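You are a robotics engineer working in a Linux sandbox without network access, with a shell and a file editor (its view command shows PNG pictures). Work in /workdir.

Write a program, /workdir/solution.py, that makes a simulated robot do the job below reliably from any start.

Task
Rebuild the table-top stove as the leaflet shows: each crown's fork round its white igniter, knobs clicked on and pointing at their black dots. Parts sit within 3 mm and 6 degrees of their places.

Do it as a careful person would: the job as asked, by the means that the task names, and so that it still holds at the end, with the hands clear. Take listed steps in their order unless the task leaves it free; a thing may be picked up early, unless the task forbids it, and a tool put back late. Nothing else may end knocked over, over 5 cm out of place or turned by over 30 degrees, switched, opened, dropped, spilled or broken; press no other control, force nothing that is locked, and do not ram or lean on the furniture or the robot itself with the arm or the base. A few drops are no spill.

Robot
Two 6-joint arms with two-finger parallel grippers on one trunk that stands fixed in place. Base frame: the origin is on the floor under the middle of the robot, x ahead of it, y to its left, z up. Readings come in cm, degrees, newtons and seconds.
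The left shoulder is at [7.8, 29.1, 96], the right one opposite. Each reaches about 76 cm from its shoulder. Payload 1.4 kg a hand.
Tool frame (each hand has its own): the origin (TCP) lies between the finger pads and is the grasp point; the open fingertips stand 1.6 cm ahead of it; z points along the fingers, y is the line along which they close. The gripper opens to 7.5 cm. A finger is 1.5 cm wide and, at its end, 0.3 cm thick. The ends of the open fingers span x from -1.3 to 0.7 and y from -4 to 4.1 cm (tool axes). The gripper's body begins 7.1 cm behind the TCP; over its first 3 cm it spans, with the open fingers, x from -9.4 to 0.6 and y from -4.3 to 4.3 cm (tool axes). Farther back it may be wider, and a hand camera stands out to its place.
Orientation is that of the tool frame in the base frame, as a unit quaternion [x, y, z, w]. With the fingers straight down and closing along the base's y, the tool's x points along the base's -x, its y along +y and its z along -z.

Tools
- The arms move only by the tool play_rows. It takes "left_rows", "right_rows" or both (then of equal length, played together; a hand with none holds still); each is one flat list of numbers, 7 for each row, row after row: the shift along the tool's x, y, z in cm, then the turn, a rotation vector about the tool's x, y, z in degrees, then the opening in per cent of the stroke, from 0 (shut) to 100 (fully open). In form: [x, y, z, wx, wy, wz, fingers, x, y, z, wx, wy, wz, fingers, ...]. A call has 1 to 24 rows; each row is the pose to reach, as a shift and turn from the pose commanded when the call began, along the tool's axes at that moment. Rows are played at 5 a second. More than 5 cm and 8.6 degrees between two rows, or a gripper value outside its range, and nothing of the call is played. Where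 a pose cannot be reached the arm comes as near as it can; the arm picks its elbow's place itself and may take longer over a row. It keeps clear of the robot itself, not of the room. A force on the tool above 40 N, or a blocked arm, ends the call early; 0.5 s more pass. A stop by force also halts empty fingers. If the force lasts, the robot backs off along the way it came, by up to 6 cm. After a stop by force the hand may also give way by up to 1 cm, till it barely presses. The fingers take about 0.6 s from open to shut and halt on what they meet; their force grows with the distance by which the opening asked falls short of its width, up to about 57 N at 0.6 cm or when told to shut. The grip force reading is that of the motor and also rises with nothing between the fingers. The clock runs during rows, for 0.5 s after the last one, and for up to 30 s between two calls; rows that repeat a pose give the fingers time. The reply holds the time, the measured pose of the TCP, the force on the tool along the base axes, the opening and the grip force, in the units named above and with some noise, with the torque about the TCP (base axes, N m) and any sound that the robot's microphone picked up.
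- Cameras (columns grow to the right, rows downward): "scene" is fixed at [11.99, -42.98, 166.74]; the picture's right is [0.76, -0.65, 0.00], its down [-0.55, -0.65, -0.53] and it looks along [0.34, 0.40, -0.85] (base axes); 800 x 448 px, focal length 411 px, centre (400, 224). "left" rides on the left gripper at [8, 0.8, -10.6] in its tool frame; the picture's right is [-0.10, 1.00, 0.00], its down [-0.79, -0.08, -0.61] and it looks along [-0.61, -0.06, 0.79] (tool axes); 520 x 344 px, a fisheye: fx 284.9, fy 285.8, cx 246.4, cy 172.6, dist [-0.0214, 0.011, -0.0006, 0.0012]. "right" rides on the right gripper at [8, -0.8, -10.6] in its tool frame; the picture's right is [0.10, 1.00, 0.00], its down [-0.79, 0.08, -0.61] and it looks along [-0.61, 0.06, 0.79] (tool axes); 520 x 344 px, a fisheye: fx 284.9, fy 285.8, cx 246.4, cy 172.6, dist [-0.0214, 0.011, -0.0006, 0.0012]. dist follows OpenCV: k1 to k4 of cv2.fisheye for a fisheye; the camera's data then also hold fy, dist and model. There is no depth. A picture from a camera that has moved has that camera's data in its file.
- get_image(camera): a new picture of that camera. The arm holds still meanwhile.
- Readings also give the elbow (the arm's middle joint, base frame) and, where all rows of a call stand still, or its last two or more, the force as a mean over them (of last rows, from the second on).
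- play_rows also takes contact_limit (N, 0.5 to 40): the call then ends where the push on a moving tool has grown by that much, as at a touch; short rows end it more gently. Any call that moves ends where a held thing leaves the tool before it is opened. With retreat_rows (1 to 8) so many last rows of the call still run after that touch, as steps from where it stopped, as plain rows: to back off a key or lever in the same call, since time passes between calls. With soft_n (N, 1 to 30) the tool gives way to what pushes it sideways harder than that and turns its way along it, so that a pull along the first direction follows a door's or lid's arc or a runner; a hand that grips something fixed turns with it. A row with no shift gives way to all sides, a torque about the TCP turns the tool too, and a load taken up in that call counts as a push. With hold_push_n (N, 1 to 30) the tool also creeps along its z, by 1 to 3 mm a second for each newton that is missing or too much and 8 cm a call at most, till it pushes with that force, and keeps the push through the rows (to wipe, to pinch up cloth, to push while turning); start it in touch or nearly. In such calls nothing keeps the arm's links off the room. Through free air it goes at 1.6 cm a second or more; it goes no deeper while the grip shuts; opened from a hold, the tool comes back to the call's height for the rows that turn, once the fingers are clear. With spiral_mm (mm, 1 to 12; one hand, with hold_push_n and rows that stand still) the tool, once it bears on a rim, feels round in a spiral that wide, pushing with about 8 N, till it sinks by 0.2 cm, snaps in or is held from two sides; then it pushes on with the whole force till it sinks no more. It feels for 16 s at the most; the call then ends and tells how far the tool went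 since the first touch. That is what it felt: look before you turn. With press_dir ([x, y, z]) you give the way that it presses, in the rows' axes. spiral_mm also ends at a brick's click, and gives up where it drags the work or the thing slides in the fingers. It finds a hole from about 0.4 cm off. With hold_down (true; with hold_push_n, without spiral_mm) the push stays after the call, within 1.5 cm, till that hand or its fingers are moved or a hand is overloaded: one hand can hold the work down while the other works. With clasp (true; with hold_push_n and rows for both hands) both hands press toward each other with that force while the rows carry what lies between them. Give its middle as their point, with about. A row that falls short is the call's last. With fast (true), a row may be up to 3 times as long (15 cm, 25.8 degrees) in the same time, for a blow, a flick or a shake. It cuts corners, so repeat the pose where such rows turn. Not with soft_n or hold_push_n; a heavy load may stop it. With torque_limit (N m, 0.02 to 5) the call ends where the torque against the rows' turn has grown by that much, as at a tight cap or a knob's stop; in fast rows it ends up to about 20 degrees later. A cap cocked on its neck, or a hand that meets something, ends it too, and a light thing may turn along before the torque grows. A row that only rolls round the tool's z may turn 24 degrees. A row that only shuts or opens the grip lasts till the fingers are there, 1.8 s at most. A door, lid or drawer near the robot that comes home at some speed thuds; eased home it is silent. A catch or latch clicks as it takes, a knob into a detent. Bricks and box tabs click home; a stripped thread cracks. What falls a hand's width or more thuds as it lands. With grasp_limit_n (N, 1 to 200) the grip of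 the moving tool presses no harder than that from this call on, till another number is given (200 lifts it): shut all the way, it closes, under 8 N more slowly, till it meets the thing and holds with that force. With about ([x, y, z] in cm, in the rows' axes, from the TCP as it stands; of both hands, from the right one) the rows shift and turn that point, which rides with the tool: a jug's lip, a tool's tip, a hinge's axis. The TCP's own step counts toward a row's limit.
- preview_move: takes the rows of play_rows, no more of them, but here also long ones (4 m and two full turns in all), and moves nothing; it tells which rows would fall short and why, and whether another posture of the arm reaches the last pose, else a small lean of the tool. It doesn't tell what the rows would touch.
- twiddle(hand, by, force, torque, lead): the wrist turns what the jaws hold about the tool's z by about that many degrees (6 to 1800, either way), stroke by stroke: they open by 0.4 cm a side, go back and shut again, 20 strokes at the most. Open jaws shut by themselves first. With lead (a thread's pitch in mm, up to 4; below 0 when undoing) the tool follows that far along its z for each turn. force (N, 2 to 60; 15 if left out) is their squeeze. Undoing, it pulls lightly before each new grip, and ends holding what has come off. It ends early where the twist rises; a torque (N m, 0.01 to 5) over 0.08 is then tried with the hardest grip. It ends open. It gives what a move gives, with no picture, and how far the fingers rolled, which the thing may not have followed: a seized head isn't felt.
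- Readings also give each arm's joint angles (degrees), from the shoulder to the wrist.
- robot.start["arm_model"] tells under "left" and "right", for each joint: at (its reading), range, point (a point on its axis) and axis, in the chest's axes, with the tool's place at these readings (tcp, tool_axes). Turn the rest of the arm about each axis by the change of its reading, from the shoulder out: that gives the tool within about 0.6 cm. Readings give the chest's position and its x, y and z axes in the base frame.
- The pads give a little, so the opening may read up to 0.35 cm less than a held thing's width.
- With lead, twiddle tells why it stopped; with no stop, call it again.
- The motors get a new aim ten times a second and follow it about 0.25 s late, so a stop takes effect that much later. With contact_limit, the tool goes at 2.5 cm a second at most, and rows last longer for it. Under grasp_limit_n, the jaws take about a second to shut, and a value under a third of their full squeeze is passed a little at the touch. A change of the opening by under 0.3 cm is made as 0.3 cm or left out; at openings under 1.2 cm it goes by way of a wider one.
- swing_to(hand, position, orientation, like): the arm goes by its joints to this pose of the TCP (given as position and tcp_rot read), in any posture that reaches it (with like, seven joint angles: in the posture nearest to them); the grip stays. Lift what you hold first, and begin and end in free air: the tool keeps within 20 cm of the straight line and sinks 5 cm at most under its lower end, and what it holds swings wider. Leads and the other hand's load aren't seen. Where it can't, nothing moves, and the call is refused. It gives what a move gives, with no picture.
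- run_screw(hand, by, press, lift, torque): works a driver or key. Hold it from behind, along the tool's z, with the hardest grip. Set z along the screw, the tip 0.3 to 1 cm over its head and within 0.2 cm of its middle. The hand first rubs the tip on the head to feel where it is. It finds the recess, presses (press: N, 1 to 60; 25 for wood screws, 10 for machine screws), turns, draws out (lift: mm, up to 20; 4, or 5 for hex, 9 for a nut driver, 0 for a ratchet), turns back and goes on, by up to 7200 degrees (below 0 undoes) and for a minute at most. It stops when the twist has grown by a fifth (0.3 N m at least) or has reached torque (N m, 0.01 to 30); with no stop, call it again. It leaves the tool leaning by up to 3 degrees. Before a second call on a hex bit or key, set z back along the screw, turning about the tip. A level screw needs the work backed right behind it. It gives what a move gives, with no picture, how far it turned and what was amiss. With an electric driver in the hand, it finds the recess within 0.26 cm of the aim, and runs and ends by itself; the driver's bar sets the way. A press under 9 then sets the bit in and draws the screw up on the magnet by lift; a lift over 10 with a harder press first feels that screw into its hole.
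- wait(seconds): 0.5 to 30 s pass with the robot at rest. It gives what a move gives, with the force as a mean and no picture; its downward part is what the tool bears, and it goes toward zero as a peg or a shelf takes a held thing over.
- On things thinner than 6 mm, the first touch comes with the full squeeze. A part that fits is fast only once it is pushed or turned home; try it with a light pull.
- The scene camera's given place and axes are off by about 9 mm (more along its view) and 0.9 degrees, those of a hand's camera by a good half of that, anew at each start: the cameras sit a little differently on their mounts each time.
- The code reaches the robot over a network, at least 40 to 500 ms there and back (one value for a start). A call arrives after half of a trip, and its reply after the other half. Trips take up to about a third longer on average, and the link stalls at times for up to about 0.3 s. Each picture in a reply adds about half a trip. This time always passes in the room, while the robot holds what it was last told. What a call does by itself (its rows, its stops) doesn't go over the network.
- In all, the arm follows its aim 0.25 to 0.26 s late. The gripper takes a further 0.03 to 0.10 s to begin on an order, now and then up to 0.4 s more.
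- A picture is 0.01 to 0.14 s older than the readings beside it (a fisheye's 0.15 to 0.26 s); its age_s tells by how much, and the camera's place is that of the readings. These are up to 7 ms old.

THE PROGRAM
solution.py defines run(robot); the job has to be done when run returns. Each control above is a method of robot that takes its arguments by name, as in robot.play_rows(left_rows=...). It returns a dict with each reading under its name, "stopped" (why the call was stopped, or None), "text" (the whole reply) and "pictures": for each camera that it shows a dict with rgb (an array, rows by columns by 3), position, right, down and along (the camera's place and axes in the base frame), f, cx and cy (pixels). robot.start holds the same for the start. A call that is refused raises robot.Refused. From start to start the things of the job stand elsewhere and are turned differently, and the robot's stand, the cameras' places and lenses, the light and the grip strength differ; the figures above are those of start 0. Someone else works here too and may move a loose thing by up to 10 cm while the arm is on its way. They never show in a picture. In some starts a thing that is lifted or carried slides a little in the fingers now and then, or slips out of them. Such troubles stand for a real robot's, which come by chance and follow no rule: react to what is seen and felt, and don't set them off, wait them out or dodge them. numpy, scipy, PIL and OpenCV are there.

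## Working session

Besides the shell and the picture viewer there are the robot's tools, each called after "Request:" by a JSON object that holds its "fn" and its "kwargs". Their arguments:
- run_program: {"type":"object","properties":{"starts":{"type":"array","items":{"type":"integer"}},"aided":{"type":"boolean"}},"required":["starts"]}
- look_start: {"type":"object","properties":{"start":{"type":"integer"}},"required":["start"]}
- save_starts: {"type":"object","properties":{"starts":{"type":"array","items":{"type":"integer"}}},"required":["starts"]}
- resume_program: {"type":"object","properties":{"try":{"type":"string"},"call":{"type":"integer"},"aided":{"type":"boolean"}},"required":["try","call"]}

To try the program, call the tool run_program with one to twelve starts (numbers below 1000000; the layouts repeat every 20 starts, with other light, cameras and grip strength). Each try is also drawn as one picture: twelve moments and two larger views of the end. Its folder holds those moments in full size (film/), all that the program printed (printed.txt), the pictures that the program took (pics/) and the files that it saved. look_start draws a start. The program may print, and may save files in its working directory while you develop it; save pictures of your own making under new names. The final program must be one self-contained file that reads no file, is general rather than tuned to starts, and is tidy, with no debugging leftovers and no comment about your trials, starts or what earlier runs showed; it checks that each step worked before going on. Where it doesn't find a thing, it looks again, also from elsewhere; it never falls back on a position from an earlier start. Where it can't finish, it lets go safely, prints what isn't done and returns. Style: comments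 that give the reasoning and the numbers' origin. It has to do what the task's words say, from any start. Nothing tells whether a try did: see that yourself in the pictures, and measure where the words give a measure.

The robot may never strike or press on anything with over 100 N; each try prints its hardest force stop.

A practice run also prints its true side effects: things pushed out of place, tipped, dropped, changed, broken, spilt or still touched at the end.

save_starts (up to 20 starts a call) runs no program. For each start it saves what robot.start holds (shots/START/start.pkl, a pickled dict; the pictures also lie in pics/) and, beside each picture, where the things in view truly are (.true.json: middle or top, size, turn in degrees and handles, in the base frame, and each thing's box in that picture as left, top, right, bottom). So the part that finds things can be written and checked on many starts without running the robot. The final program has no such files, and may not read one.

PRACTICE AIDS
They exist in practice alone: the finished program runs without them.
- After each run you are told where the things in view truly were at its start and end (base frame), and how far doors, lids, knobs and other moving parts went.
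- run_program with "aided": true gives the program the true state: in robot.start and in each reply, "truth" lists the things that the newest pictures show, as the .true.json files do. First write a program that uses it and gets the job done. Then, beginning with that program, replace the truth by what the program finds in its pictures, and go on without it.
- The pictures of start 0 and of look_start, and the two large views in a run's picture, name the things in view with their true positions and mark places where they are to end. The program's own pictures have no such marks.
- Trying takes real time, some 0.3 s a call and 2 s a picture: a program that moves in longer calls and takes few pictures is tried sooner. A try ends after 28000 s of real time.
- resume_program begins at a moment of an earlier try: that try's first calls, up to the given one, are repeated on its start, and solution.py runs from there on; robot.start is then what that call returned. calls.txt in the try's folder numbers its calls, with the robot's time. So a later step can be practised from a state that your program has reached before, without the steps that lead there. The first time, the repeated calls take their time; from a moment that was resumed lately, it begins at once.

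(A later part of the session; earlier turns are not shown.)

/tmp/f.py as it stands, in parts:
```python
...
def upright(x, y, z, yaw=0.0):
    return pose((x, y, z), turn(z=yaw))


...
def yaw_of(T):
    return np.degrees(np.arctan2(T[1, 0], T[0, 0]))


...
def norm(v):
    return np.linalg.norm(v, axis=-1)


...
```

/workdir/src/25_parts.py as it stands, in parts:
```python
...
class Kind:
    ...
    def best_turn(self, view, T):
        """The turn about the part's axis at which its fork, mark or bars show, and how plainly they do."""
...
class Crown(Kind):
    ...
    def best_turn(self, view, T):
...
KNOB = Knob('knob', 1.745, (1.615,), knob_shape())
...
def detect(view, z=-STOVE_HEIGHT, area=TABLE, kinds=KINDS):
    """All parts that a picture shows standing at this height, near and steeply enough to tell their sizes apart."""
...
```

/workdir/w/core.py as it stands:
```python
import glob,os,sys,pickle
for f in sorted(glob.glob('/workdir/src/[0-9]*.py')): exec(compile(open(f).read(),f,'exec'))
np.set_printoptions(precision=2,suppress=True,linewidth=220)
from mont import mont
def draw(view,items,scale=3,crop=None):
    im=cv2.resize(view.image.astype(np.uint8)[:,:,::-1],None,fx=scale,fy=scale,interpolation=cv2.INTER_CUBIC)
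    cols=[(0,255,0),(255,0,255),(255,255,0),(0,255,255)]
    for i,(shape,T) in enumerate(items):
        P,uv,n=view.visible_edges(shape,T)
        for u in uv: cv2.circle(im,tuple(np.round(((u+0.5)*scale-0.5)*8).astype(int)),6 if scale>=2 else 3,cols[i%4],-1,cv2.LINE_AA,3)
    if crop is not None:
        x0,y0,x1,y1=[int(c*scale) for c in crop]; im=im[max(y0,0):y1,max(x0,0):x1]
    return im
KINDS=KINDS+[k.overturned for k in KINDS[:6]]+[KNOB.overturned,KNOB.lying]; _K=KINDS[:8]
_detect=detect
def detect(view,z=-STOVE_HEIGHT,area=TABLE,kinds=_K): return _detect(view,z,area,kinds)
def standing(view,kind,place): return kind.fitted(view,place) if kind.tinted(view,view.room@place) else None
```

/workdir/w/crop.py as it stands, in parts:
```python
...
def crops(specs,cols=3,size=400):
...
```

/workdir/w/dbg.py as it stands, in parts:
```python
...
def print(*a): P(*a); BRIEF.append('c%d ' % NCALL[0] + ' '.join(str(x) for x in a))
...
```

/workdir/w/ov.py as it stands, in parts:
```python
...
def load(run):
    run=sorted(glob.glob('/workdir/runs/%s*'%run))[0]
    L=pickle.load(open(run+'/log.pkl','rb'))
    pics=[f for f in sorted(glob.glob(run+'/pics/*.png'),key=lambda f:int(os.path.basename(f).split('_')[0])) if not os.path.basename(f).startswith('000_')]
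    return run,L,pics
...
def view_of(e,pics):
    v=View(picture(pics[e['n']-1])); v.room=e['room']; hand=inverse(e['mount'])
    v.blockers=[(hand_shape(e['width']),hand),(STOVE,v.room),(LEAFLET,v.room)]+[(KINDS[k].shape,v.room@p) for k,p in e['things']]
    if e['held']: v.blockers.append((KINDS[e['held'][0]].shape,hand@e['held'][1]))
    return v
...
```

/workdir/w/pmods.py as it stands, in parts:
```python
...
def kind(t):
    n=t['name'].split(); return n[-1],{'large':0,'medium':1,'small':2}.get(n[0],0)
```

```bash
cd /workdir; cat src/12_kin.py src/15_models.py src/20_vision.py
```

```text
# ----------------------------------------------------------------------------------------------
# The arm's geometry, from robot.start["arm_model"]: a turret, three parallel pitch joints, a
# sideways wrist joint and a roll. side is 1 for the left arm and -1 for its mirror image.
# ----------------------------------------------------------------------------------------------

DOWN = np.diag([-1.0, 1.0, -1.0])
UPPER_ARM, FOREARM, WRIST = 26.4, np.array([-6.0, 0.0, 24.5]), 7.4
WRIST_TO_TCP = np.array([4.4, 0.0, 16.63])
STRAIGHT = np.degrees(np.arctan2(-FOREARM[0], FOREARM[2]))  # the elbow's reading when it is straight
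LOWEST, HIGHEST = np.array([[-148, -88, STRAIGHT, -88, 2, -118], [173, 118, 175, 88, 178, 118]])


def turret(side):
    return np.array([6.0, 30.0 * side, 96.0])


def leaning(heading, tilt):
    """Tool axes with the fingers tilted from straight down towards this heading, the camera behind."""
    return turn(z=heading) @ turn(y=-tilt) @ DOWN


def forward(side, q):
    T = upright(*turret(side), -side * q[0])
    for link, joint in (((2, 0, 0), turn(y=q[1])), ((0, 0, UPPER_ARM), turn(y=q[2])), (FOREARM, turn(y=q[3] - 180)),
                        ((0, 0, -WRIST), turn(x=side * (q[4] - 90)) @ turn(z=side * q[5]) @ DOWN)):
        T = T @ pose(link, joint)
    return T @ pose(WRIST_TO_TCP)


def joints_for(side, T):
    """The elbow-up joint angles for poses T (..., 4, 4), and how many cm of reach are left over."""
    wrist = T[..., :3, 3] - T[..., :3, :3] @ WRIST_TO_TCP - turret(side)
    azimuth = np.arctan2(wrist[..., 1], wrist[..., 0])
    c, s = np.cos(azimuth)[..., None], np.sin(azimuth)[..., None]
    R = T[..., :3, :3] @ DOWN
    x, y, z = c * R[..., 0, :] + s * R[..., 1, :], c * R[..., 1, :] - s * R[..., 0, :], R[..., 2, :]
    pitch, sideways = np.arctan2(x[..., 2], z[..., 2]), np.arcsin(np.clip(-y[..., 2], -1, 1))
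    out = norm(wrist[..., :2]) - 2 + WRIST * np.sin(pitch)
    up = wrist[..., 2] + WRIST * np.cos(pitch)
    span, forearm = np.hypot(out, up), norm(FOREARM)
    bend = np.arccos(np.clip((span ** 2 - UPPER_ARM ** 2 - forearm ** 2) / (2 * UPPER_ARM * forearm), -1, 1))
    shoulder = np.arctan2(out, up) - np.arctan2(forearm * np.sin(bend), UPPER_ARM + forearm * np.cos(bend))
    elbow = bend + np.radians(STRAIGHT)
    q = np.stack([-side * azimuth, shoulder, elbow, pitch + np.pi - shoulder - elbow, np.pi / 2 + side * sideways,
                  side * np.arctan2(y[..., 0], y[..., 1])], axis=-1)
    return np.degrees(q), UPPER_ARM + forearm - span


def jacobian(side, q):
    """Shift (cm) and turn (degrees) of the tool along its own axes for a degree of each joint."""
    back = inverse(forward(side, q))
    return np.stack([unstep(back @ forward(side, q + d)) for d in np.eye(6) * 0.01], axis=1) / 0.01


# ----------------------------------------------------------------------------------------------
# The stove, its parts and the hand. The sizes are measured from close-up pictures.
# The stove's frame lies in the middle of its top, x away from the knobs, y towards the large
# burner. A part's frame lies in the middle of its foot and has the stove's axes when it is home.
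# ----------------------------------------------------------------------------------------------

STOVE_HEIGHT = 4.75                   # of its top over the table
STATIONS = (14.0, -14.0, 0.0)         # y of the large, the medium and the small burner
BURNER_X, SPINDLE_X = 3.0, -7.6
PLATE_TOP, CROWN_HEIGHT, SPIGOT = 0.57, 1.6, 0.53
CROWN_RADII = (2.79, 2.34, 1.89)


def stove_shape():
    s = Shape()
    s.box((-10.85, -21.3, -3.85), (10.55, 21.3, 0))
    # The rounded rim shines differently from each side, so it gets few samples.
    s.path([(-10.85, -21.33, 0), (10.55, -21.33, 0), (10.55, 21.33, 0), (-10.85, 21.33, 0), (-10.85, -21.33, 0)], 22)
    s.path([(10.6, -21.43, -3.83), (-10.95, -21.43, -3.83), (-10.95, 21.43, -3.83), (10.6, 21.43, -3.83)], 22)
    for y, boss, igniter in zip(STATIONS, (1.535, 1.19, 0.83), (3.55, 3.05, 2.6)):
        s.lathe(BURNER_X, y, [(5.33, 0), (5.33, 0.37), (5.1, PLATE_TOP)], (64, 64, 64), wall=False)
        s.lathe(BURNER_X, y, [(boss, PLATE_TOP), (boss, 1.2), (boss - 0.12, 1.35)], (24, 24, 24))
        s.circle(BURNER_X, y, 1.35, 0.23, 8)
        s.lathe(BURNER_X - igniter, y, [(0.2, PLATE_TOP), (0.2, 1.8)], ())
        s.circle(-5.0, y, 0, 0.245, 12)
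        s.lathe(SPINDLE_X, y, [(1.19, 0), (1.19, 0.18)], (0, 28), wall=False)
        s.lathe(SPINDLE_X, y, [(0.275, 0.18), (0.275, 1.26), (0.175, 1.36)], (0, 0, 8))
        for tip, foot, aside, half in ((-7.13, -7.89, 2.68, 0.3), (-9.0, -9.59, 1.9, 0.23), (-9.78, -10.29, 0, 0.17)):
            flame = [(tip, y + aside, 0), (foot, y + aside + half, 0), (foot, y + aside - half, 0)]
            s.path(flame + flame[:1], 3)
    return s


def crown_shape(radius, hole):
    s = Shape()
    s.lathe(0, 0, [(radius, 0), (radius, CROWN_HEIGHT - 0.01)], (48, 48))
    for z in (0, CROWN_HEIGHT - 0.01):
        s.circle(0, 0, z, hole, 32)
    for y in (-0.735, 0.365):
        s.box((-radius - 1.19, y, 0), (-radius + 0.1, y + 0.37, 0.42), (5, 2, 2))
    return s


def disc_shape(radius, spigot):
    s = Shape()
    s.lathe(0, 0, [(spigot, 0.1), (spigot, SPIGOT), (spigot - 0.1, 0)], (0, 0, 36))
    s.lathe(0, 0, [(radius, SPIGOT), (radius, 1.0), (0.7 * radius, 1.1), (0.1, 1.2)], (48, 48))
    return s


def spigot_shape(radius):
    """The edges that the wall of a disc's spigot shows when it faces up."""
    s = Shape()
    s.lathe(0, 0, [(radius, 0.13), (radius, SPIGOT), (radius - 0.1, 0)], (24, 24, 0))
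    return s


def support_shape():
    s = Shape()
    for a in range(0, 360, 15):
        s.solid([r * level(b) + (0, 0, z) for b in (a, a + 15) for r in (5.45, 6.1) for z in (0, 0.71)])
    for radius, z in itertools.product((5.4, 6.1), (0, 0.71)):
        s.circle(0, 0, z, radius, 72)
    for yaw in (45, 135, 225, 315):
        s.box((5.49, -0.3, 0.71), (6.07, 0.3, 3.3), (0, 0, 6), yaw)
        s.box((2.46, -0.3, 3.3), (6.07, 0.3, 4.2), (8, 2, 2), yaw)
    return s


def blank_knob_shape():
    s = Shape()
    s.lathe(0, 0, [(1.745, 0), (1.615, 2.34)], (36, 48))
    s.circle(0, 0, 0, 0.38, 10)
    return s


def knob_shape():
    s = blank_knob_shape()
    # The mark stands proud of the rim; seen from the side, 0.2 mm of its height look like a degree of turn.
    s.line((0.17, -0.175, 2.475), (0.17, 0.175, 2.475), 2)
    for y in (-0.175, 0.175):
        s.line((0.17, y, 2.475), (1.45, y, 2.475), 8)
    return s


def finger_outlines(width):
    """The fingers' outer front edges, tips and inner back edges, in the tool's frame."""
    s = Shape()
    for side in (-1, 1):
        def at(corners):
            return [(x, side * (width / 2 + y), z) for x, y, z in corners]
        s.path(at([(0.65, 0.215, 1.6), (0.5, 0.54, 0.4), (0.465, 0.745, -0.7), (0.5, 1.435, -2.5),
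                   (0.42, 2.285, -4.3), (0.755, 2.34, -5.6)]), 8)
        s.path(at([(0.65, 0.04, 1.6), (0.65, 0.16, 1.6)]), 3)
        if width > 2:
            s.path(at([(-0.745, 0, 1.6), (-1.77, 0, 0.5), (-3.0, 0.09, -0.8), (-4.28, 0.175, -2.2)]), 8)
    return s


# Cuts through a finger from its tip back: z, x of its back edge, thickness at its front edge.
FINGER_CUTS = ((1.6, -0.75, 0.25), (-0.7, -3.0, 0.75), (-4.3, -6.8, 2.3), (-7.0, -9.4, 2.4))


def hand_shape(width):
    s = Shape()
    for side, cuts in itertools.product((-1, 1), zip(FINGER_CUTS, FINGER_CUTS[1:])):
        s.solid([(x, side * (width / 2 + y), z) for z, back, thick in cuts
                 for x, y in ((0.6, 0), (0.6, thick), (back, 0), (back, 0.3))])
    s.box((-9.4, -6.2, -12), (0.9, 6.2, -5.9))
    return s


def hand_points(width):
    """Points on the outside of the hand, in the tool's frame, and the radius of a ball round each."""
    z = np.array([1.6, 0.6, -0.7, -1.9, -3.1, -4.3, -5.9])
    back, thick = (np.interp(-z, -np.array(FINGER_CUTS)[:, 0], np.array(FINGER_CUTS)[:, k]) for k in (1, 2))
    balls = [np.c_[x + 0 * z, side * (width / 2 + y + 0 * z), z, 0 * z] for side in (-1, 1)
             for x, y in ((0.65, thick), (back / 2, thick / 2), (back, 0.25))]
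    balls += [[(x, y, -7.4, 1.5) for x in (-0.6, -4, -7.9) for y in (-4.7, -2, 2, 4.7)]]
    balls += [[(3, 0, -12, 1.2), (6, 0, -12, 1.2), (8.9, -0.8, -11.8, 1.65), (8.9, 0.8, -11.8, 1.65)]]  # the camera
    balls += [[(-4.4, 0, -12, 4.5), (-4.4, 0, -16.6, 4.5)]]
    balls = np.vstack(balls)
    return balls[:, :3], balls[:, 3]


def leaflet_shape():
    s = Shape()
    s.solid([(x, y, z) for y in (-21, 21) for x, z in ((15, -STOVE_HEIGHT), (34, -STOVE_HEIGHT), (25, 21))])
    return s


CAMERA = np.array([8.0, 0.0, -10.6])
FINGER_CORNER = np.array([0.65, 0.0, 1.6])  # the lowest point of a finger that tilts forward
STOVE, LEAFLET = stove_shape(), leaflet_shape()


# ----------------------------------------------------------------------------------------------
# Pictures, and fitting shapes to their edges.
# ----------------------------------------------------------------------------------------------

FAINT_STEP = 5.0  # grey levels per pixel: above the grain of the wood and of the cameras


class View:
    """A picture with its lens, and what is known of the camera's place."""

    def __init__(self, picture):
        self.image = picture['rgb'].astype(np.float32)
        self.focal = np.array([picture['f'], picture.get('fy', picture['f'])])
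        self.centre = np.array([picture['cx'], picture['cy']])
        self.bend = picture.get('dist') if picture.get('model') == 'fisheye' else None
        axes = np.array([picture['right'], picture['down'], picture['along']]).T
        self.told = pose(picture['position'], Rotation.from_matrix(axes).as_matrix())
        self.room = None    # the stove's frame as seen from the camera
        self.blockers = []  # (shape, pose in the camera's frame) of what may hide a thing
        smooth = cv2.GaussianBlur(self.image, (0, 0), 0.8)
        gy, gx = np.gradient(smooth, axis=(0, 1))
        tensor = np.stack([(gx * gx).sum(2), (gx * gy).sum(2), (gy * gy).sum(2)], axis=2)
        # Direction and strength of the edges; the strength levels off, so that faint edges count too.
        self.grain = tensor / (tensor[..., :1] + tensor[..., 2:] + FAINT_STEP ** 2)

    def without(self, parts):
        """The same view, with these parts not counted as hiding anything."""
        view, shapes = copy.copy(self), [part.shape for part in parts]
        view.blockers = [blocker for blocker in self.blockers if blocker[0] not in shapes]
        return view

    def pixels(self, points):
        """Where points in the camera's frame show."""
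        x, z = points[..., :2], points[..., 2:]
        if self.bend is None:
            return x / np.maximum(z, 1e-3) * self.focal + self.centre
        r = norm(x)[..., None] + 1e-9
        t = np.arctan2(r, z)
        t = t * np.polyval([*self.bend[::-1], 1], np.minimum(t, 1.3) ** 2)
        return x * t / r * self.focal + self.centre

    def inside(self, uv, margin):
        size = np.array(self.image.shape[1::-1])
        return ((uv > margin) & (uv < size - 1 - margin)).all(-1)

    def sample(self, uv, image=None):
        flat = uv.reshape(-1, uv.shape[-2], 2).astype(np.float32)
        image = self.image if image is None else image
        out = cv2.remap(image, flat[..., 0], flat[..., 1], cv2.INTER_LINEAR, borderMode=cv2.BORDER_REPLICATE)
        return out.reshape(uv.shape[:-1] + image.shape[2:])

    def free(self, points, but=None, grow=0.15):
        """Which points (camera's frame) are in the picture and not behind something."""
        free = self.inside(self.pixels(points), 4)
        for shape, T in self.blockers:
            if shape is not but and free.any():
                back = inverse(T)
                free[free] = ~shape.hides(back[:3, 3], carry(back, points[free]), grow)
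        return free

    def visible_edges(self, shape, T):
        """The samples of a shape, at T in the camera's frame, that can be seen."""
        eye = inverse(T)[:3, 3]
        P, tangents = shape.edges(eye)
        keep = self.free(carry(T, P), but=shape)
        keep[keep] = ~shape.hides(eye, P[keep], -0.02)
        P, tangents = P[keep], tangents[keep]
        uv = self.pixels(carry(T, P))
        along = unit(self.pixels(carry(T, P + 0.01 * tangents)) - uv)
        return P, uv, along[:, ::-1] * (1, -1)

    def colours(self, points):
        """The logarithms of red, green and blue at points (camera's frame), and which of them show."""
        return np.log(self.sample(self.pixels(points)) + 8), self.free(points)

    def ring_scores(self, area, z, templates, cell=0.2):
        """The places on a level plane where the edges run in circles, for each set of radii.

        area is (x from, x to, y from, y to). Gives lists of (score, x, y), the best first.
        """
        x, y = np.meshgrid(np.arange(*area[:2], 4 * cell), np.arange(*area[2:], 4 * cell), indexing='ij')
        points = carry(self.room, np.stack([x, y, np.full_like(x, z)], axis=2))
        free = self.free(points.reshape(-1, 3)).reshape(x.shape)
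        rows, columns = np.indices((4 * x.shape[0] - 3, 4 * x.shape[1] - 3), np.float32) / 4
        uv, free = (cv2.remap(coarse.astype(np.float32), columns, rows, cv2.INTER_LINEAR)
                    for coarse in (self.pixels(points), free))
        (ux, vx), (uy, vy) = (np.moveaxis(np.gradient(uv, axis=k), 2, 0) for k in (0, 1))
        xx, xy, yy = np.moveaxis(self.sample(uv, self.grain), 2, 0)
        a = xx * ux * ux + 2 * xy * ux * vx + yy * vx * vx
        b = xx * ux * uy + xy * (ux * vy + uy * vx) + yy * vx * vy
        c = xx * uy * uy + 2 * xy * uy * vy + yy * vy * vy
        strength = (xx + yy) / (a + c + 1e-9) * (free > 0.9)
        found = []
        for radii in templates:
            half = int(1.15 * max(radii) / cell) + 3
            dx, dy = (np.indices((2 * half + 1,) * 2) - half) * cell
            ring = sum(np.exp(-0.5 * ((np.hypot(dx, dy) - r) / max(0.6 * cell, 0.05 * r)) ** 2) / r for r in radii)
            angle = 2 * np.arctan2(dy, dx)
            score = sum(cv2.filter2D(part * strength, -1, ring * wave(angle), borderType=cv2.BORDER_CONSTANT)
                        for part, wave in ((a - c, np.cos), (2 * b, np.sin))) / ring.sum()
            i, j = np.nonzero((score == cv2.dilate(score, np.ones((15, 15)))) & (score > 0.15))
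            found.append(sorted(zip(score[i, j], area[0] + i * cell, area[2] + j * cell), reverse=True))
        return found

    def steps_across(self, uv, normals, reach):
        """Colour steps on a line of +-reach pixels across each sample: offsets and heights."""
        s = np.arange(-reach - 2, reach + 2.01, 0.5)
        line = uv[:, None] + s[:, None] * normals[:, None]
        along = normals[:, None, ::-1] * (1, -1)
        colours = sum(self.sample(line + k * along) for k in (-1.2, 0, 1.2)) / 3
        slope = gaussian_filter1d(colours, 1.3, axis=1, order=1) * 2
        g = norm(slope)
        before, here, after = g[:, 2:-4], g[:, 3:-3], g[:, 4:-2]
        peak = (here > before) & (here >= after)
        offset = s[3:-3] + 0.25 * (before - after) / np.minimum(before - 2 * here + after, -1e-6)
        best = np.argsort(-here * peak, axis=1)[:, :max(2, int(reach * 0.6))]
        rows = np.arange(len(uv))[:, None]
        return (offset * peak)[rows, best], (here * peak)[rows, best]


class Match:
    """What fit() found: the parameters, their covariance, and how well the edges bear them out."""

    def __init__(self, x, covariance, support, count, score):
        self.x, self.covariance, self.support, self.count, self.score = x, covariance, support, count, score


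def gather(terms, x, reach):
    """Edge candidates near each visible sample, and how the samples move with the parameters."""
    J, offsets, weights, owners = [], [], [], []
    for i, (view, shape, place) in enumerate(terms):
        P, uv, normals = view.visible_edges(shape, place(x))
        if not len(P):
            continue
        J.append(np.stack([((view.pixels(carry(place(x + d), P)) - uv) * normals).sum(1) / 1e-3
                           for d in np.eye(len(x)) * 1e-3], axis=1))
        offset, height = view.steps_across(uv, normals, reach)
        offsets.append(offset)
        weights.append(height ** 2 / (height ** 2 + FAINT_STEP ** 2))
        owners.append(np.full(len(P), i))
    return [np.concatenate(a) for a in (J, offsets, weights, owners)] if J else None


def settle(J, offsets, weights, pull, x, starts, widths):
    """Soft matching of samples to candidates, from several starts at once, each narrowed at its own rate."""
    d = starts - x
    for width in widths:
        miss = offsets - (d @ J.T)[..., None]
        near = weights * np.exp(-0.5 * (miss / width[:, None, None]) ** 2)
        total = near.sum(-1) + 0.25
        noise = 3 * np.maximum(width[:, None], 1.0) ** 2  # neighbouring samples err together
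        H = (J.T * (near.sum(-1) / total / noise)[:, None]) @ J + pull
        g = ((near * offsets).sum(-1) / total / noise) @ J - pull @ x
        d = np.linalg.solve(H, g[..., None])[..., 0]
    score = np.log(total / 0.25).sum(1) - 0.5 * (((x + d) @ pull) * (x + d)).sum(1)
    best = score.argmax()
    return x + d[best], H[best], near[best].max(-1), score[best]


def fit(terms, prior, reach=8, tries=12):
    """Fits parameters x, zero but for the prior (covariance or deviations), to edges in pictures.

    Each term is (view, shape, place), where place(x) is the shape's pose in the camera's frame.
    """
    prior = np.diag(np.square(prior)) if np.ndim(prior) == 1 else prior
    pull = np.linalg.inv(prior)
    x = np.zeros(len(pull))
    for wide in (True, False, False):
        found = gather(terms, x, reach if wide else 3)
        if found is None:
            return Match(x, prior, np.zeros(len(terms)), np.zeros(len(terms)), 0.0)
        J, offsets, weights, owners = found
        starts, widths = x[None], np.array([[1.0], [0.8], [0.7], [0.7]])
        if wide:
            starts = np.random.default_rng(0).standard_normal((tries, len(x))) @ np.linalg.cholesky(prior).T
            starts *= np.minimum(1, 0.5 * reach / (np.sqrt(((starts @ J.T) ** 2).mean(1, keepdims=True)) + 1e-9))
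            starts[0] = 0
            # A wide match reaches far, but is drawn off by shadows beside faint edges.
            widths = np.geomspace(np.geomspace(max(reach / 3.5, 1.0), 1.2, tries), 0.8, 10)
        x, H, near, score = settle(J, offsets, weights, pull, x, starts, widths)
    count = np.bincount(owners, minlength=len(terms))
    support = np.bincount(owners, near, len(terms)) / np.maximum(count, 1)
    return Match(x, np.linalg.inv(H), support, count, score)
```

```bash
cd /workdir; cat src/40_plan.py; cat w/crop.py; grep -n -E 'TAKE|Setback' runs/038_start46/log.txt | sed -n 1,40p
```

```text
# ----------------------------------------------------------------------------------------------
# Planning. The burners lie so far out that the fingers have to tilt forward to reach them, and a
# part must be taken with the tilt and the side that its seat will ask for. Where that can't be
# done as the part lies, it is first set down elsewhere or turned, or passed to the other arm.
# ----------------------------------------------------------------------------------------------

HEADINGS, TILTS = np.arange(0, 360, 15), np.r_[0:40:5, 40:66:2]
HOVER = 4.5    # over a grip: the fingers then clear every part, and the camera sees the part well
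REGRASP = 5.0  # the cost of setting a part down on the way
SPOTS = ([(x, y) for x in (-20, -17) for y in range(-28, 29, 4)]
         + [(x, y) for x in (-12, -6, 0) for y in (-35, -30, -26, 26, 30, 35)])  # where parts may be set down
TABLE_TOP = (-24, 30, -42, 42)


class Obstacles:
    """All that stands on the table, as upright blocks with round corners."""

    def __init__(self, parts):
        # x, y, half length, half width, corner radius, top: first the table and the stove.
        blocks = [(20, 0, 43, 200, 5, -STOVE_HEIGHT), (-0.15, 0, 10.3, 20.9, 0.5, 0)]
        # The leaflet leans back by 1 in 2 and slides at a light touch, so it gets 3 cm to spare on each side.
        blocks += [(24 + rise / 2, 0, 10, 22, 2, rise + 1) for rise in (0, 6, 12, 18, 24)]
        for y in STATIONS:
            blocks += [(BURNER_X, y, 0, 0, 5.33, PLATE_TOP), (SPINDLE_X, y, 0, 0, 0.3, 1.36)]
        for part in parts:
            x, y, z = part.place[:3, 3]
            blocks.append((x, y, 0, 0, part.kind.radius, z + part.kind.height))
            if part.kind.fork:
                blocks.append((*carry(part.place, (-part.kind.radius - 0.6, 0, 0))[:2], 0, 0, 0.9, z + 0.5))
        self.blocks = np.array(blocks)

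    def gaps(self, points):
        """The distances from points (..., 3) to each block."""
        b = self.blocks
        aside = norm(np.maximum(np.abs(points[..., None, :2] - b[:, :2]) - b[:, 2:4], 0)) - b[:, 4]
        above = points[..., None, 2] - b[:, 5]
        return np.where((aside > 0) & (above > 0), np.hypot(aside, above), np.maximum(aside, above))

    def round_hand(self, tools, width, floor=-np.inf):
        """The room round the hand at these poses. The fingers may come near what is lower than floor."""
        points, radii = hand_points(width)
        gaps = self.gaps(carry(tools, points)) - radii[:, None]
        return np.where((radii[:, None] == 0) & (self.blocks[:, 5] < floor), np.inf, gaps).min((-1, -2))

    def round_sight(self, tools, floor):
        """The room round the camera's line of sight to the fingertips, from all that is higher than floor."""
        gaps = self.gaps(carry(tools, np.linspace(CAMERA, FINGER_CORNER, 7)[1:-1]))
        return gaps[..., self.blocks[:, 5] > floor].min((-1, -2))

    def round_part(self, kind, place):
        """The room beside a part that stands at this pose, whatever its turn."""
        higher = self.blocks[:, 5] > place[2, 3] + 0.1
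        return self.gaps(place[:3, 3] - (0, 0, 50))[higher].min() - kind.radius - kind.fork

    def round_load(self, part, tools):
        """The room under a held part with the hand at these poses."""
        radius = part.kind.radius + part.kind.fork
        rim = carry(part.place, [share * radius * level(a) for a in range(0, 360, 30) for share in (0.5, 1)])
        return self.gaps(carry(tools, rim)).min((-1, -2))


def grip_costs(arm, kind, place, obstacles, grips):
    """How awkward it is for this arm to hold a part at this pose with each grip; inf if it can't."""
    tools = place @ grips
    (q, spare, margin), (_, spare_over, margin_over) = arm.solve(tools), arm.solve(raised(tools, HOVER))
    spare, margin = np.minimum(spare, spare_over), np.minimum(margin, margin_over)
    can = (spare > 0.45) & (margin > 4)
    room, sight = np.zeros((2, *can.shape))
    room[can] = obstacles.round_hand(tools[can], kind.width + 2 * kind.approach, place[2, 3] + 0.6)
    sight[can] = obstacles.round_sight(tools[can], place[2, 3] + 0.6)
    # A stretched arm leaves no play for a part that has slid, and a tilted hand sees it only flatly.
    tilt = 180 - np.degrees(np.arccos(np.clip(tools[..., 2, 2], -1, 1)))
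    cost = (1.5 * np.maximum(0, 2.5 - spare) + 0.1 * np.maximum(0, 15 - margin) + 4 * np.maximum(0, 1.6 - room)
            + (tilt / 35) ** 2 + 0.8 * np.maximum(0, tilt - 52) + 3 * np.clip(0.8 - sight, 0, 1)
            + (q[..., 5] / 110) ** 2 + (q[..., 0] / 45) ** 2)
    for mishap in arm.mishaps:  # what went wrong once is better tried another way
        alike = (tools[..., :3, :3] * mishap[:3, :3]).sum((-1, -2)) > 1 + 2 * np.cos(np.radians(12))
        cost += 2.5 * (alike & (norm(tools[..., :2, 3] - mishap[:2, 3]) < 3))
    return np.where(can & (room > 0.35), cost, np.inf)


def spots_for(part, obstacles, wanted=2.0):
    """Places on the table to set this part down, its own among them, each with a cost. wanted is the room round it."""
    spots = []
    for x, y in [part.place[:2, 3], *SPOTS]:
        spot = upright(x, y, -STOVE_HEIGHT)
        room = obstacles.round_part(part.kind, spot)
        edge = min(x - TABLE_TOP[0], TABLE_TOP[1] - x, y - TABLE_TOP[2], TABLE_TOP[3] - y) - part.kind.radius
        if room > 0.5 and edge > 0:
            cramped = max(0, wanted - room) + 0.3 * max(0, 1.5 * wanted - edge) ** 1.5
            spots.append((spot, cramped + 0.04 * norm(spot[:2, 3] - part.place[:2, 3])))
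    return spots


def tippings(part, arm, obstacles, tilts):
    """Where to let go of a fallen part, pitched past its edge, so that it falls on its other side.

    Gives the cost and the tool's pose for each of these tilts of the grip.
    """
    kind, (points, radii) = part.kind, hand_points(part.kind.width)

    def release(heading, tilt):
        axes = leaning(heading, tilt - kind.tipping)
        # As low as the back of the hand allows; the part falls towards the hand, by most of its radius.
        height = max(kind.radius + 0.6, 2.0 - ((points - FINGER_CORNER) @ axes[2] - radii).min())
        return pose((0, 0, height) - 0.7 * kind.radius * level(heading) - axes @ FINGER_CORNER, axes)

    releases = np.array([[release(heading, tilt) for tilt in tilts] for heading in HEADINGS])
    spots = spots_for(part, obstacles, 5.0) or [(part.place, np.inf)]
    costs = np.vstack([grip_costs(arm, kind, spot, obstacles, releases) + cost for spot, cost in spots])
    return costs.min(0), np.vstack([spot @ releases for spot, _ in spots])[costs.argmin(0), np.arange(len(tilts))]


class Plan:
    """The next move of a part: which arm takes it how, and where it goes."""

    def __init__(self, cost, part, arm, heading, tilt, skew, target, final):
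        self.cost, self.part, self.arm, self.tilt, self.target, self.final = cost, part, arm, tilt, target, final
        self.taking, self.holding = part.kind.grip(heading, tilt, skew), part.kind.grip(heading, tilt)


def plan_for(part, home, arms, obstacles):
    """The cheapest way to bring a part home, or else onto its foot, with one stop on the way at most. Or None."""
    kind, count = part.kind, len(HEADINGS)
    grips = np.array([[[kind.grip(heading, tilt, skew) for tilt in TILTS] for heading in HEADINGS]
                      for skew in kind.skews])
    sides = np.array([kind.grip_cost(heading) for heading in HEADINGS])[:, None]
    turned = (np.arange(count)[:, None] + np.arange(count)) % count

    def costs(place):
        """Indexed by arm, by the part's turn from this pose, by heading and by tilt."""
        return np.array([grip_costs(arm, kind, place, obstacles, grips[0])[turned] for arm in arms])

    def cheapest(total, target, final):
        a, k, h, t = np.unravel_index(total.argmin(), total.shape)
        return Plan(total.min(), part, arms[a], HEADINGS[h], TILTS[t], kind.skews[takes[a, :, h, t].argmin()],
                    target @ upright(0, 0, 0, HEADINGS[k]), final)

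    takes = np.array([grip_costs(arm, kind, part.resting(), obstacles, grips) for arm in arms])
    takes += np.abs(kind.skews)[:, None, None] / 6 + sides
    take = takes.min(1, keepdims=True)
    if kind.proper is kind:
        seat = 2 * costs(home)  # the seat asks for more care than the table
        seat[:, HEADINGS % (kind.period or 1) != 0] = np.inf
    else:
        seat = np.array([tippings(part, arm, obstacles, TILTS)[0] for arm in arms])[:, None, None]
        seat[..., TILTS > 52] = np.inf  # from lower still, the camera can't tell how far off the part is
    plans = [cheapest(take + seat, home, True)]
    if plans[0].cost > seat.min() + REGRASP:
        for spot, cost in spots_for(part, obstacles):
            stop = costs(spot)
            onward = (stop + sides + seat.min(1, keepdims=True)).min((0, 2, 3))
            plans.append(cheapest(take + 0.5 * stop + (onward + cost + REGRASP)[:, None, None], spot, False))
    best = min(plans, key=lambda plan: plan.cost)
    return best if np.isfinite(best.cost) else None
# crop.py RUN x y z half n1 n2 ...  -> a.png (raw crops round a point in the stove frame)
from ov import *
def crops(specs,cols=3,size=400):
    rows=[]
    for r,n,pt,half in specs:
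        run,L,pics=load(r); e=[e for e in L['log'] if e['n']==n][-1]; v=view_of(e,pics); c=carry(v.room,pt); u=v.pixels(c); h=half*285/norm(c)
        M=np.array([[1,0,0],[0,1,0]],float)*(-size/2/h); M[:,2]=size/2+u*size/2/h
        im=cv2.warpAffine(v.image.astype(np.uint8)[:,:,::-1].copy(),M,(size,int(size)),flags=cv2.INTER_CUBIC)[size//10:-size//10].copy(); cv2.putText(im,'%s #%d'%(r[4:],n),(5,18),0,0.55,(0,255,255),2); rows.append(im)
    while len(rows)%cols: rows.append(0*rows[0])
    cv2.imwrite('a.png',np.vstack([np.hstack(rows[i:i+cols]) for i in range(0,len(rows),cols)]))
30:TAKE large crown left [-17.37   8.02  -4.76] tilt 40 head -82 cost 7.1 final c31
34:  Setback: the large crown is not where it was.
39:TAKE large crown left [-17.14  13.55  -4.75] tilt 35 head -96 cost 8.5 final c39
61:TAKE medium crown right [-19.15  -0.17  -4.81] tilt 0 head -28 cost 9.6 [-17. -16.] c83
75:TAKE medium crown right [-17.04 -15.87  -4.75] tilt 25 head 0 cost 2.3 final c104
96:TAKE small crown left [-23.25  -7.54  -4.76] tilt 46 head -120 cost 7.7 final c143
130:TAKE large disc right [ -3.42 -31.01  -4.75] tilt 10 head 0 cost 9.9 [-17. -16.] c192
146:TAKE large disc left [-17.1  -15.95  -4.75] tilt 30 head -59 cost 3.9 final c212
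192:TAKE medium disc right [-13.36 -37.08  -4.76] tilt 30 head -15 cost 2.5 final c277
212:TAKE small disc right [-20.85 -31.66  -4.75] tilt 40 head 45 cost 5.1 final c312
245:TAKE pan support left [-11.25  35.1   -4.84] tilt 25 head 48 cost 4.7 final c360
264:TAKE pan support right [ 13.64 -32.19  -4.84] tilt 30 head -7 cost 3.2 final c391
281:TAKE pan support left [ 9.53 33.26 -4.79] tilt 40 head -43 cost 4.9 final c418
313:TAKE knob left [-18.79  19.56  -4.79] tilt 0 head 27 cost 4.6 final c460
342:TAKE knob right [-21.06 -24.5   -4.71] tilt 14 head -90 cost 1.9 final c510
369:TAKE knob right [-14.66  -5.84  -4.76] tilt 30 head -3 cost 6.3 final c551
373:  Setback: the knob does not lie as it was seen before.
375:TAKE knob right [-14.75  -5.83  -4.76] tilt 35 head -17 cost 7.5 final c556
379:  Setback: the knob does not lie as it was seen before.
381:TAKE knob right [-14.71  -5.82  -4.77] tilt 41 head -29 cost 9.1 final c561
385:  Setback: the knob does not lie as it was seen before.
387:TAKE knob right [-14.68  -5.83  -4.79] tilt 19 head -17 cost 9.5 final c566
```

```bash
cd /workdir; sed -n 366,396p runs/038_start46/log.txt | cut -c1-260; cd w; python -c "
from crop import *
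crops([('038_start46',n,(-14.7,-5.8,-3.5),4) for n in (123,124,125,126,127,128)])
"
```

```text
  #123 c551 fix 0.55/355 d0.07
  SITS knob 0.86 [0.05 0.   0.09 0.07]
explore c551 
TAKE knob right [-14.66  -5.84  -4.76] tilt 30 head -3 cost 6.3 final c551
  #124 c554 fix 0.56/189 d0.17
  loose 1 k(-15,-6)
clear_hand c554 
  Setback: the knob does not lie as it was seen before.
explore c556 
TAKE knob right [-14.75  -5.83  -4.76] tilt 35 head -17 cost 7.5 final c556
  #125 c559 fix 0.63/184 d0.08
  loose 1 k(-15,-6)
clear_hand c559 
  Setback: the knob does not lie as it was seen before.
explore c561 
TAKE knob right [-14.71  -5.82  -4.77] tilt 41 head -29 cost 9.1 final c561
  #126 c564 fix 0.64/175 d0.10
  loose 1 k(-15,-6)
clear_hand c564 
  Setback: the knob does not lie as it was seen before.
explore c566 
TAKE knob right [-14.68  -5.83  -4.79] tilt 19 head -17 cost 9.5 final c566
  #127 c569 fix 0.67/169 d0.14
  loose 1 k(-15,-6)
  close [-14.69  -5.86  -4.79] -91.9 miss [ 0.09 -0.08 -4.62]
  #128 c573 fix NO 0.80/60 d0.14 marks 0.73/93 d0.07
  close [-14.66  -5.87  -4.81] -91.1 miss [ 0.13  0.14 -0.1 ]
seat c575 
  #129 c578 fix 0.73/206 d0.12 load 0.68  [-0.2  0.   0.  -0.7  0.4  0.1] at [-7.57  0.06  4.29] lean 0.4 yaw -0.1 w 3.22
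  #130 c584 fix 0.80/157 d0.06 load 0.75  [-0.2  0.   0.  -0.6  0.5 -0.2] at [-7.77 -0.14  1.56] lean 0.4 yaw 0.3 w 3.22
  #131 c589 fix 0.82/150 d0.02 load 0.76  [-0.2  0.   0.  -0.7  0.4 -0.2] at [-7.67 -0.04  1.8 ] lean 0.2 yaw -0.1 w 3.22
```

View /workdir/w/a.png

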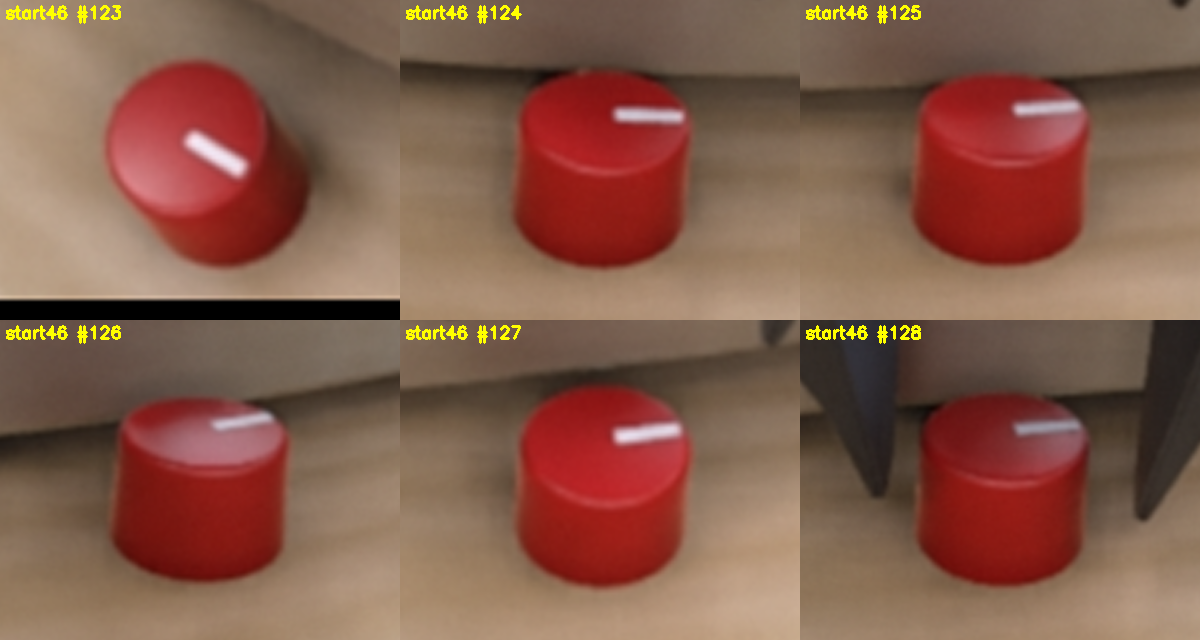

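```bash
cd /workdir/w; cat ov.py | head -50; cat dbg.py | head -120
```

```text
# usage: ov.py RUN n1 n2 ... [-z zoom] [-raw]
from core import *
import json
def load(run):
    run=sorted(glob.glob('/workdir/runs/%s*'%run))[0]
    L=pickle.load(open(run+'/log.pkl','rb'))
    pics=[f for f in sorted(glob.glob(run+'/pics/*.png'),key=lambda f:int(os.path.basename(f).split('_')[0])) if not os.path.basename(f).startswith('000_')]
    return run,L,pics
def picture(f):
    d=json.load(open(f[:-4]+'.json')); d['rgb']=cv2.imread(f)[:,:,::-1].copy(); return d
def view_of(e,pics):
    v=View(picture(pics[e['n']-1])); v.room=e['room']; hand=inverse(e['mount'])
    v.blockers=[(hand_shape(e['width']),hand),(STOVE,v.room),(LEAFLET,v.room)]+[(KINDS[k].shape,v.room@p) for k,p in e['things']]
    if e['held']: v.blockers.append((KINDS[e['held'][0]].shape,hand@e['held'][1]))
    return v
if __name__=='__main__':
    a=sys.argv[1:]; raw='-raw' in a; z=float(a[a.index('-z')+1]) if '-z' in a else 0
    ns=[int(x) for x in a[1:(a.index('-z') if '-z' in a else None)] if x[0]!='-']
    run,L,pics=load(a[0]); ims=[]
    for n in ns:
        e=[e for e in L['log'] if e['n']==n][-1]; v=view_of(e,pics); hand=inverse(e['mount'])
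        items=[(STOVE,v.room)]+([(KINDS[e['held'][0]].shape,hand@e['held'][1])] if e['held'] else [])+[(KINDS[k].shape,v.room@p) for k,p in e.get('found',[])]
        if z:
            u=v.pixels(carry(hand,(0.3,0,1.0))); w,h=int(380/z),int(250/z); u=np.round(u)
            im=draw(v,[] if raw else items,z,(u[0]-w,u[1]-h,u[0]+w,u[1]+h))
        else: im=draw(v,[] if raw else items,1.5)
        im=np.ascontiguousarray(im[::-1,::-1]); cv2.putText(im,'#%d'%n,(5,20),0,0.7,(0,255,255),2); ims.append(im)
    H=max(i.shape[0] for i in ims); W=max(i.shape[1] for i in ims); ims=[np.pad(i,((0,H-i.shape[0]),(0,W-i.shape[1]),(0,0))) for i in ims]
    if len(ims)>1 and len(ims)%2: ims.append(0*ims[0])
    cv2.imwrite('/workdir/w/a.png',np.vstack([np.hstack(ims[i:i+2]) for i in range(0,len(ims),2)]))


# ---- development logging (not part of the final program) ----
import pickle, time, traceback, functools, builtins
SPENT = {}; LOG = []; CALLS = []; CTX = []; NPIC = [0]; NCALL = [0]; LAST = {}; LINES = []; BRIEF = []
ALLK = KINDS + [k.overturned for k in KINDS[:6]] + [KNOB.overturned, KNOB.lying]
np.set_printoptions(precision=2, suppress=True, linewidth=200)
def P(*a): LINES.append('  ' * len(CTX) + ' '.join(str(x) for x in a))
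def print(*a): P(*a); BRIEF.append('c%d ' % NCALL[0] + ' '.join(str(x) for x in a))
def _wrap(cls, name, before=None, after=None, nest=False):
    f = getattr(cls, name, None)
    if f is None: return
    def g(*a, **k):
        if before: before(*a, **k)
        if nest: CTX.append(name)
        try: r = f(*a, **k)
        finally:
            if nest: CTX.pop()
        if after: after(r, *a, **k)
        return r
    setattr(cls, name, g)
class Spy:
    def __init__(s, robot): s._r = robot; s.start = robot.start; s.Refused = robot.Refused
    def __getattr__(s, n):
        f = getattr(s._r, n)
        def g(**k):
            t0 = time.time(); r = f(**k); NCALL[0] += 1; SPENT[n] = SPENT.get(n, 0) + time.time() - t0
            if n == 'get_image': NPIC[0] += 1
            if 'time' in r: LAST['r'] = r
            if 'truth' in r: LAST['truth'] = r['truth']
            for line in r.get('text', '').split('\n'):
                if 'heard' in line.lower(): (P if 'snap' in line else print)('SOUND', line[:160])
                if 'out of reach' in line: print('SHORT', line[55:200])
            if r.get('stopped'): print('STOP', r['stopped'][11:].replace('the ', ''))
            return r
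        return g
_wrap(Arm, 'fit_stove', after=lambda r, *a: LAST.update(m=r, marks='') if len(a) < 8 else LAST.update(marks=' marks %.2f/%d d%.2f' % (r.support @ r.count / max(1, r.count.sum()), r.count[1:].sum(), norm(r.x[:3]))))
_wrap(Arm, 'play', after=lambda r, arm, path: CALLS.append(dict(call=NCALL[0], hand=arm.name, ctx=list(CTX), q=arm.q, aim=arm.aim, tool=arm.tool(), width=arm.width, force=LAST['r'][arm.name + '_ft_force'], rows=len(path))))
def _fix(r, arm, view, things):
    m = LAST['m']; r = m.count[0] > 110 and m.support[0] > STOVE_SEEN
    LOG.append(dict(n=NPIC[0], call=NCALL[0], hand=arm.name, ctx=list(CTX), room=view.room, mount=arm.mount, width=arm.width, tool=arm.tool(), q=arm.q, aim=arm.aim,
        things=[(ALLK.index(p.kind), p.place) for p in things], held=arm.held and (ALLK.index(arm.held.kind), arm.held.place), truth=LAST.get('truth'), fixed=r, sup=m.support[0], cnt=m.count[0], u=arm.unknowns.copy()))
    LAST['fix'] = '#%d c%d fix%s %.2f/%d d%.2f' % (NPIC[0], NCALL[0], '' if r else ' NO', m.support[0], m.count[0], norm(m.x[:3])) + LAST['marks']
    if not arm.held: P(LAST['fix'])
_wrap(Arm, 'fix', after=_fix)
def _load(r, arm, view, *a):
    T = arm.tool() @ arm.held.place; LOG[-1]['held'] = (ALLK.index(arm.held.kind), arm.held.place); LOG[-1]['taken'] = LAST['taken']
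    P(LAST['fix'], 'load%s %.2f' % ('' if r else ' NO', arm.held.support), 'SLID' if arm.taken is not LAST['taken'] else '', unstep(inverse(arm.held.place) @ LAST['taken']).round(1), 'at', T[:3, 3], 'lean %.1f yaw %.1f w %.2f' % (lean_of(T), yaw_of(T), arm.width))
_wrap(Arm, 'fit_load', before=lambda arm, v: LAST.update(taken=arm.taken), after=_load)
def _scan(r, job, view, *a):
    LOG[-1]['found'] = [(ALLK.index(p.kind), p.place) for p in job.loose]; P('loose', len(job.loose), ' '.join('%s(%.0f,%.0f%s)' % (''.join(w[0] for w in p.kind.name.split()), *p.place[:2, 3], '^' if p.place[2, 3] > -2 else '') for p in job.loose))
_wrap(Job, 'scan', after=_scan)
_wrap(Job, 'close_up', after=lambda r, job, view, part: (LOG[-1].update(found=[(ALLK.index(part.kind), part.place)]), P('close', part.place[:3, 3], '%.1f' % yaw_of(part.place), 'miss', (part.place @ LAST['plan'].taking - job.active.tool())[:3, 3])))
def _sit(r, job, view, part):
    LOG[-1].update(found=[(ALLK.index(r.kind), r.place)] + (LOG[-1]['found'] if 'home' in LOG[-1] else []), home=part.place); P('SITS', r.kind.name, '%.2f' % r.support, np.round(r.misfit(part.place), 2))
_wrap(Job, 'sitting', after=_sit)
_wrap(Job, 'take', nest=True, before=lambda job, p: (LAST.update(plan=p), P('TAKE', p.part.kind.name, p.arm.name, p.part.place[:3, 3], 'tilt %d head %d cost %.1f' % (180 - lean_of(p.holding), bearing(-(p.part.place @ p.taking)[:3, 0]), p.cost), 'final' if p.final else p.target[:2, 3], 'c%d' % NCALL[0])))
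for n in ('review', 'tip_over', 'seat', 'set_down', 'clear_hand', 'survey', 'explore', 'click', 'push_in', 'lower', 'let_go'): _wrap(Job, n, nest=True, before=(lambda n: lambda *a, **k: P(n, 'c%d' % NCALL[0], np.round(a[1:4], 0) if n == 'survey' else ''))(n))
_wrap(Arm, 'press', after=lambda r, arm, f: P('press %.0f' % -f[-1][2], (arm.tool() @ arm.held.place)[:3, 3] if arm.held else '', LAST['r'].get(arm.name + '_mean force', LAST['r'][arm.name + '_ft_force'])))
def _pic(r, arm):
    d = unstep(inverse(forward(arm.side, LAST['q0'])) @ forward(arm.side, arm.q)); LAST.setdefault('creep', []).append(d)
_wrap(Arm, 'picture', before=lambda arm: LAST.update(q0=arm.q), after=_pic)
def _way(c, job, arm, q):
    ob = job.obstacles(); tools = np.array([arm.tool(c(s)) for s in np.linspace(0, 1, 41)]); room = ob.round_hand(tools, arm.width)
    if arm.held: room = np.minimum(room, ob.round_load(arm.held, tools))
    X = tools[:, :3, 3]; far = np.minimum(norm(X[:, :2] - X[0, :2]), norm(X[:, :2] - X[-1, :2])) > 3.5
    if far.any() and room[far].min() < 1.5 or room.min() < min(room[0], room[-1], 1.5) - 0.4: P('TIGHT way %.1f ends %.1f %.1f' % (room.min(), room[0], room[-1]), X[0].round(), X[-1].round(), 'at', X[room.argmin()].round())
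_wrap(Job, 'way', after=_way)
_run = run
def run(robot):
    t0 = time.time()
    try: _run(Spy(robot))
    except Exception: print(traceback.format_exc())
    finally:
        pickle.dump(dict(log=LOG, calls=CALLS, creep=LAST.get('creep'), truth=robot.start.get('truth')), open('log.pkl', 'wb'))
        open('log.txt', 'w').write('\n'.join(LINES) + '\n')
        builtins.print(' | '.join(b.replace('Setback: the ', '')[:60] for b in BRIEF if 'did not get there' not in b)[:700]); builtins.print('calls', NCALL[0], 'pics', NPIC[0], 'robot time', LAST['r']['time'], 'real %.0f' % (time.time() - t0))
```

```bash
cd /workdir/w; cat > t80.py <<'E'
from ov import *
run,L,pics=load('038_start46')
for e in L['log']:
    if e['n']>=105 and e['n']<=128:
        ks=[(k,p) for k,p in e['things'] if k==7 and norm(p[:2,3]-(-14.7,-5.8))<1.5]
        fs=[(k,p) for k,p in e.get('found',[]) if norm(p[:2,3]-(-14.7,-5.8))<1.5]
        print(e['n'],e['ctx'],[(k,round(yaw_of(p),1)) for k,p in ks],[(k,round(yaw_of(p),1)) for k,p in fs])
for n in (124,125,126,127):
    e=[e for e in L['log'] if e['n']==n][-1]; e2=dict(e); e2['things']=[(k,p) for k,p in e['things'] if p[2,3]>-2]
    v=view_of(e2,pics)
    for p in detect(v): print(n,p.kind.name,p.place[:3,3].round(2),round(yaw_of(p.place),1),round(p.support,2),p.turn_seen,round(p.shown,2), round(p.distance,1))
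    print('  best_turn',KNOB.best_turn(v,v.room@upright(-14.7,-5.83,-4.75)))
E
python t80.py
```

```text
105 ['review', 'survey'] [(7, np.float64(-78.8))] []
106 ['review', 'survey'] [(7, np.float64(-78.8))] []
107 ['take'] [(7, np.float64(-78.8))] []
108 ['take'] [(7, np.float64(-78.8))] []
109 ['take'] [(7, np.float64(-78.8))] []
110 ['take'] [(7, np.float64(-78.8))] []
111 ['seat'] [(7, np.float64(-78.8))] []
112 ['seat'] [(7, np.float64(-78.8))] []
113 ['seat'] [(7, np.float64(-78.8))] []
114 ['seat', 'push_in'] [(7, np.float64(-78.8))] []
115 ['seat'] [(7, np.float64(-78.8))] []
116 ['take'] [(7, np.float64(-78.8))] []
117 ['take'] [(7, np.float64(-78.8))] []
118 ['take'] [(7, np.float64(-78.8))] []
119 ['seat'] [(7, np.float64(-78.8))] []
120 ['seat'] [(7, np.float64(-78.8))] []
121 ['seat'] [(7, np.float64(-78.8))] []
122 ['seat', 'push_in'] [(7, np.float64(-78.8))] []
123 ['seat'] [(7, np.float64(-78.8))] []
124 ['take'] [(7, np.float64(-78.8))] [(7, np.float64(-92.5))]
125 ['take'] [(7, np.float64(-92.5))] [(7, np.float64(-104.9))]
126 ['take'] [(7, np.float64(-104.9))] [(7, np.float64(-92.6))]
127 ['take'] [(7, np.float64(-92.6))] [(7, np.float64(-91.9))]
128 ['take'] [(7, np.float64(-91.9))] [(7, np.float64(-91.1))]
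124 knob [-14.75  -5.83  -4.76] -92.5 0.78 True 1.0 18.1
  best_turn (np.float64(264.0), np.float64(0.5))
125 knob [-14.71  -5.82  -4.77] -104.9 0.64 True 1.0 18.0
  best_turn (np.float64(249.0), np.float64(0.5))
126 knob [-14.68  -5.83  -4.79] -92.6 0.69 True 1.0 17.2
  best_turn (np.float64(264.0), np.float64(0.4924884748458862))
127 knob [-14.7   -5.85  -4.77] -92.5 0.81 True 1.0 19.2
  best_turn (np.float64(267.0), np.float64(0.5))
```

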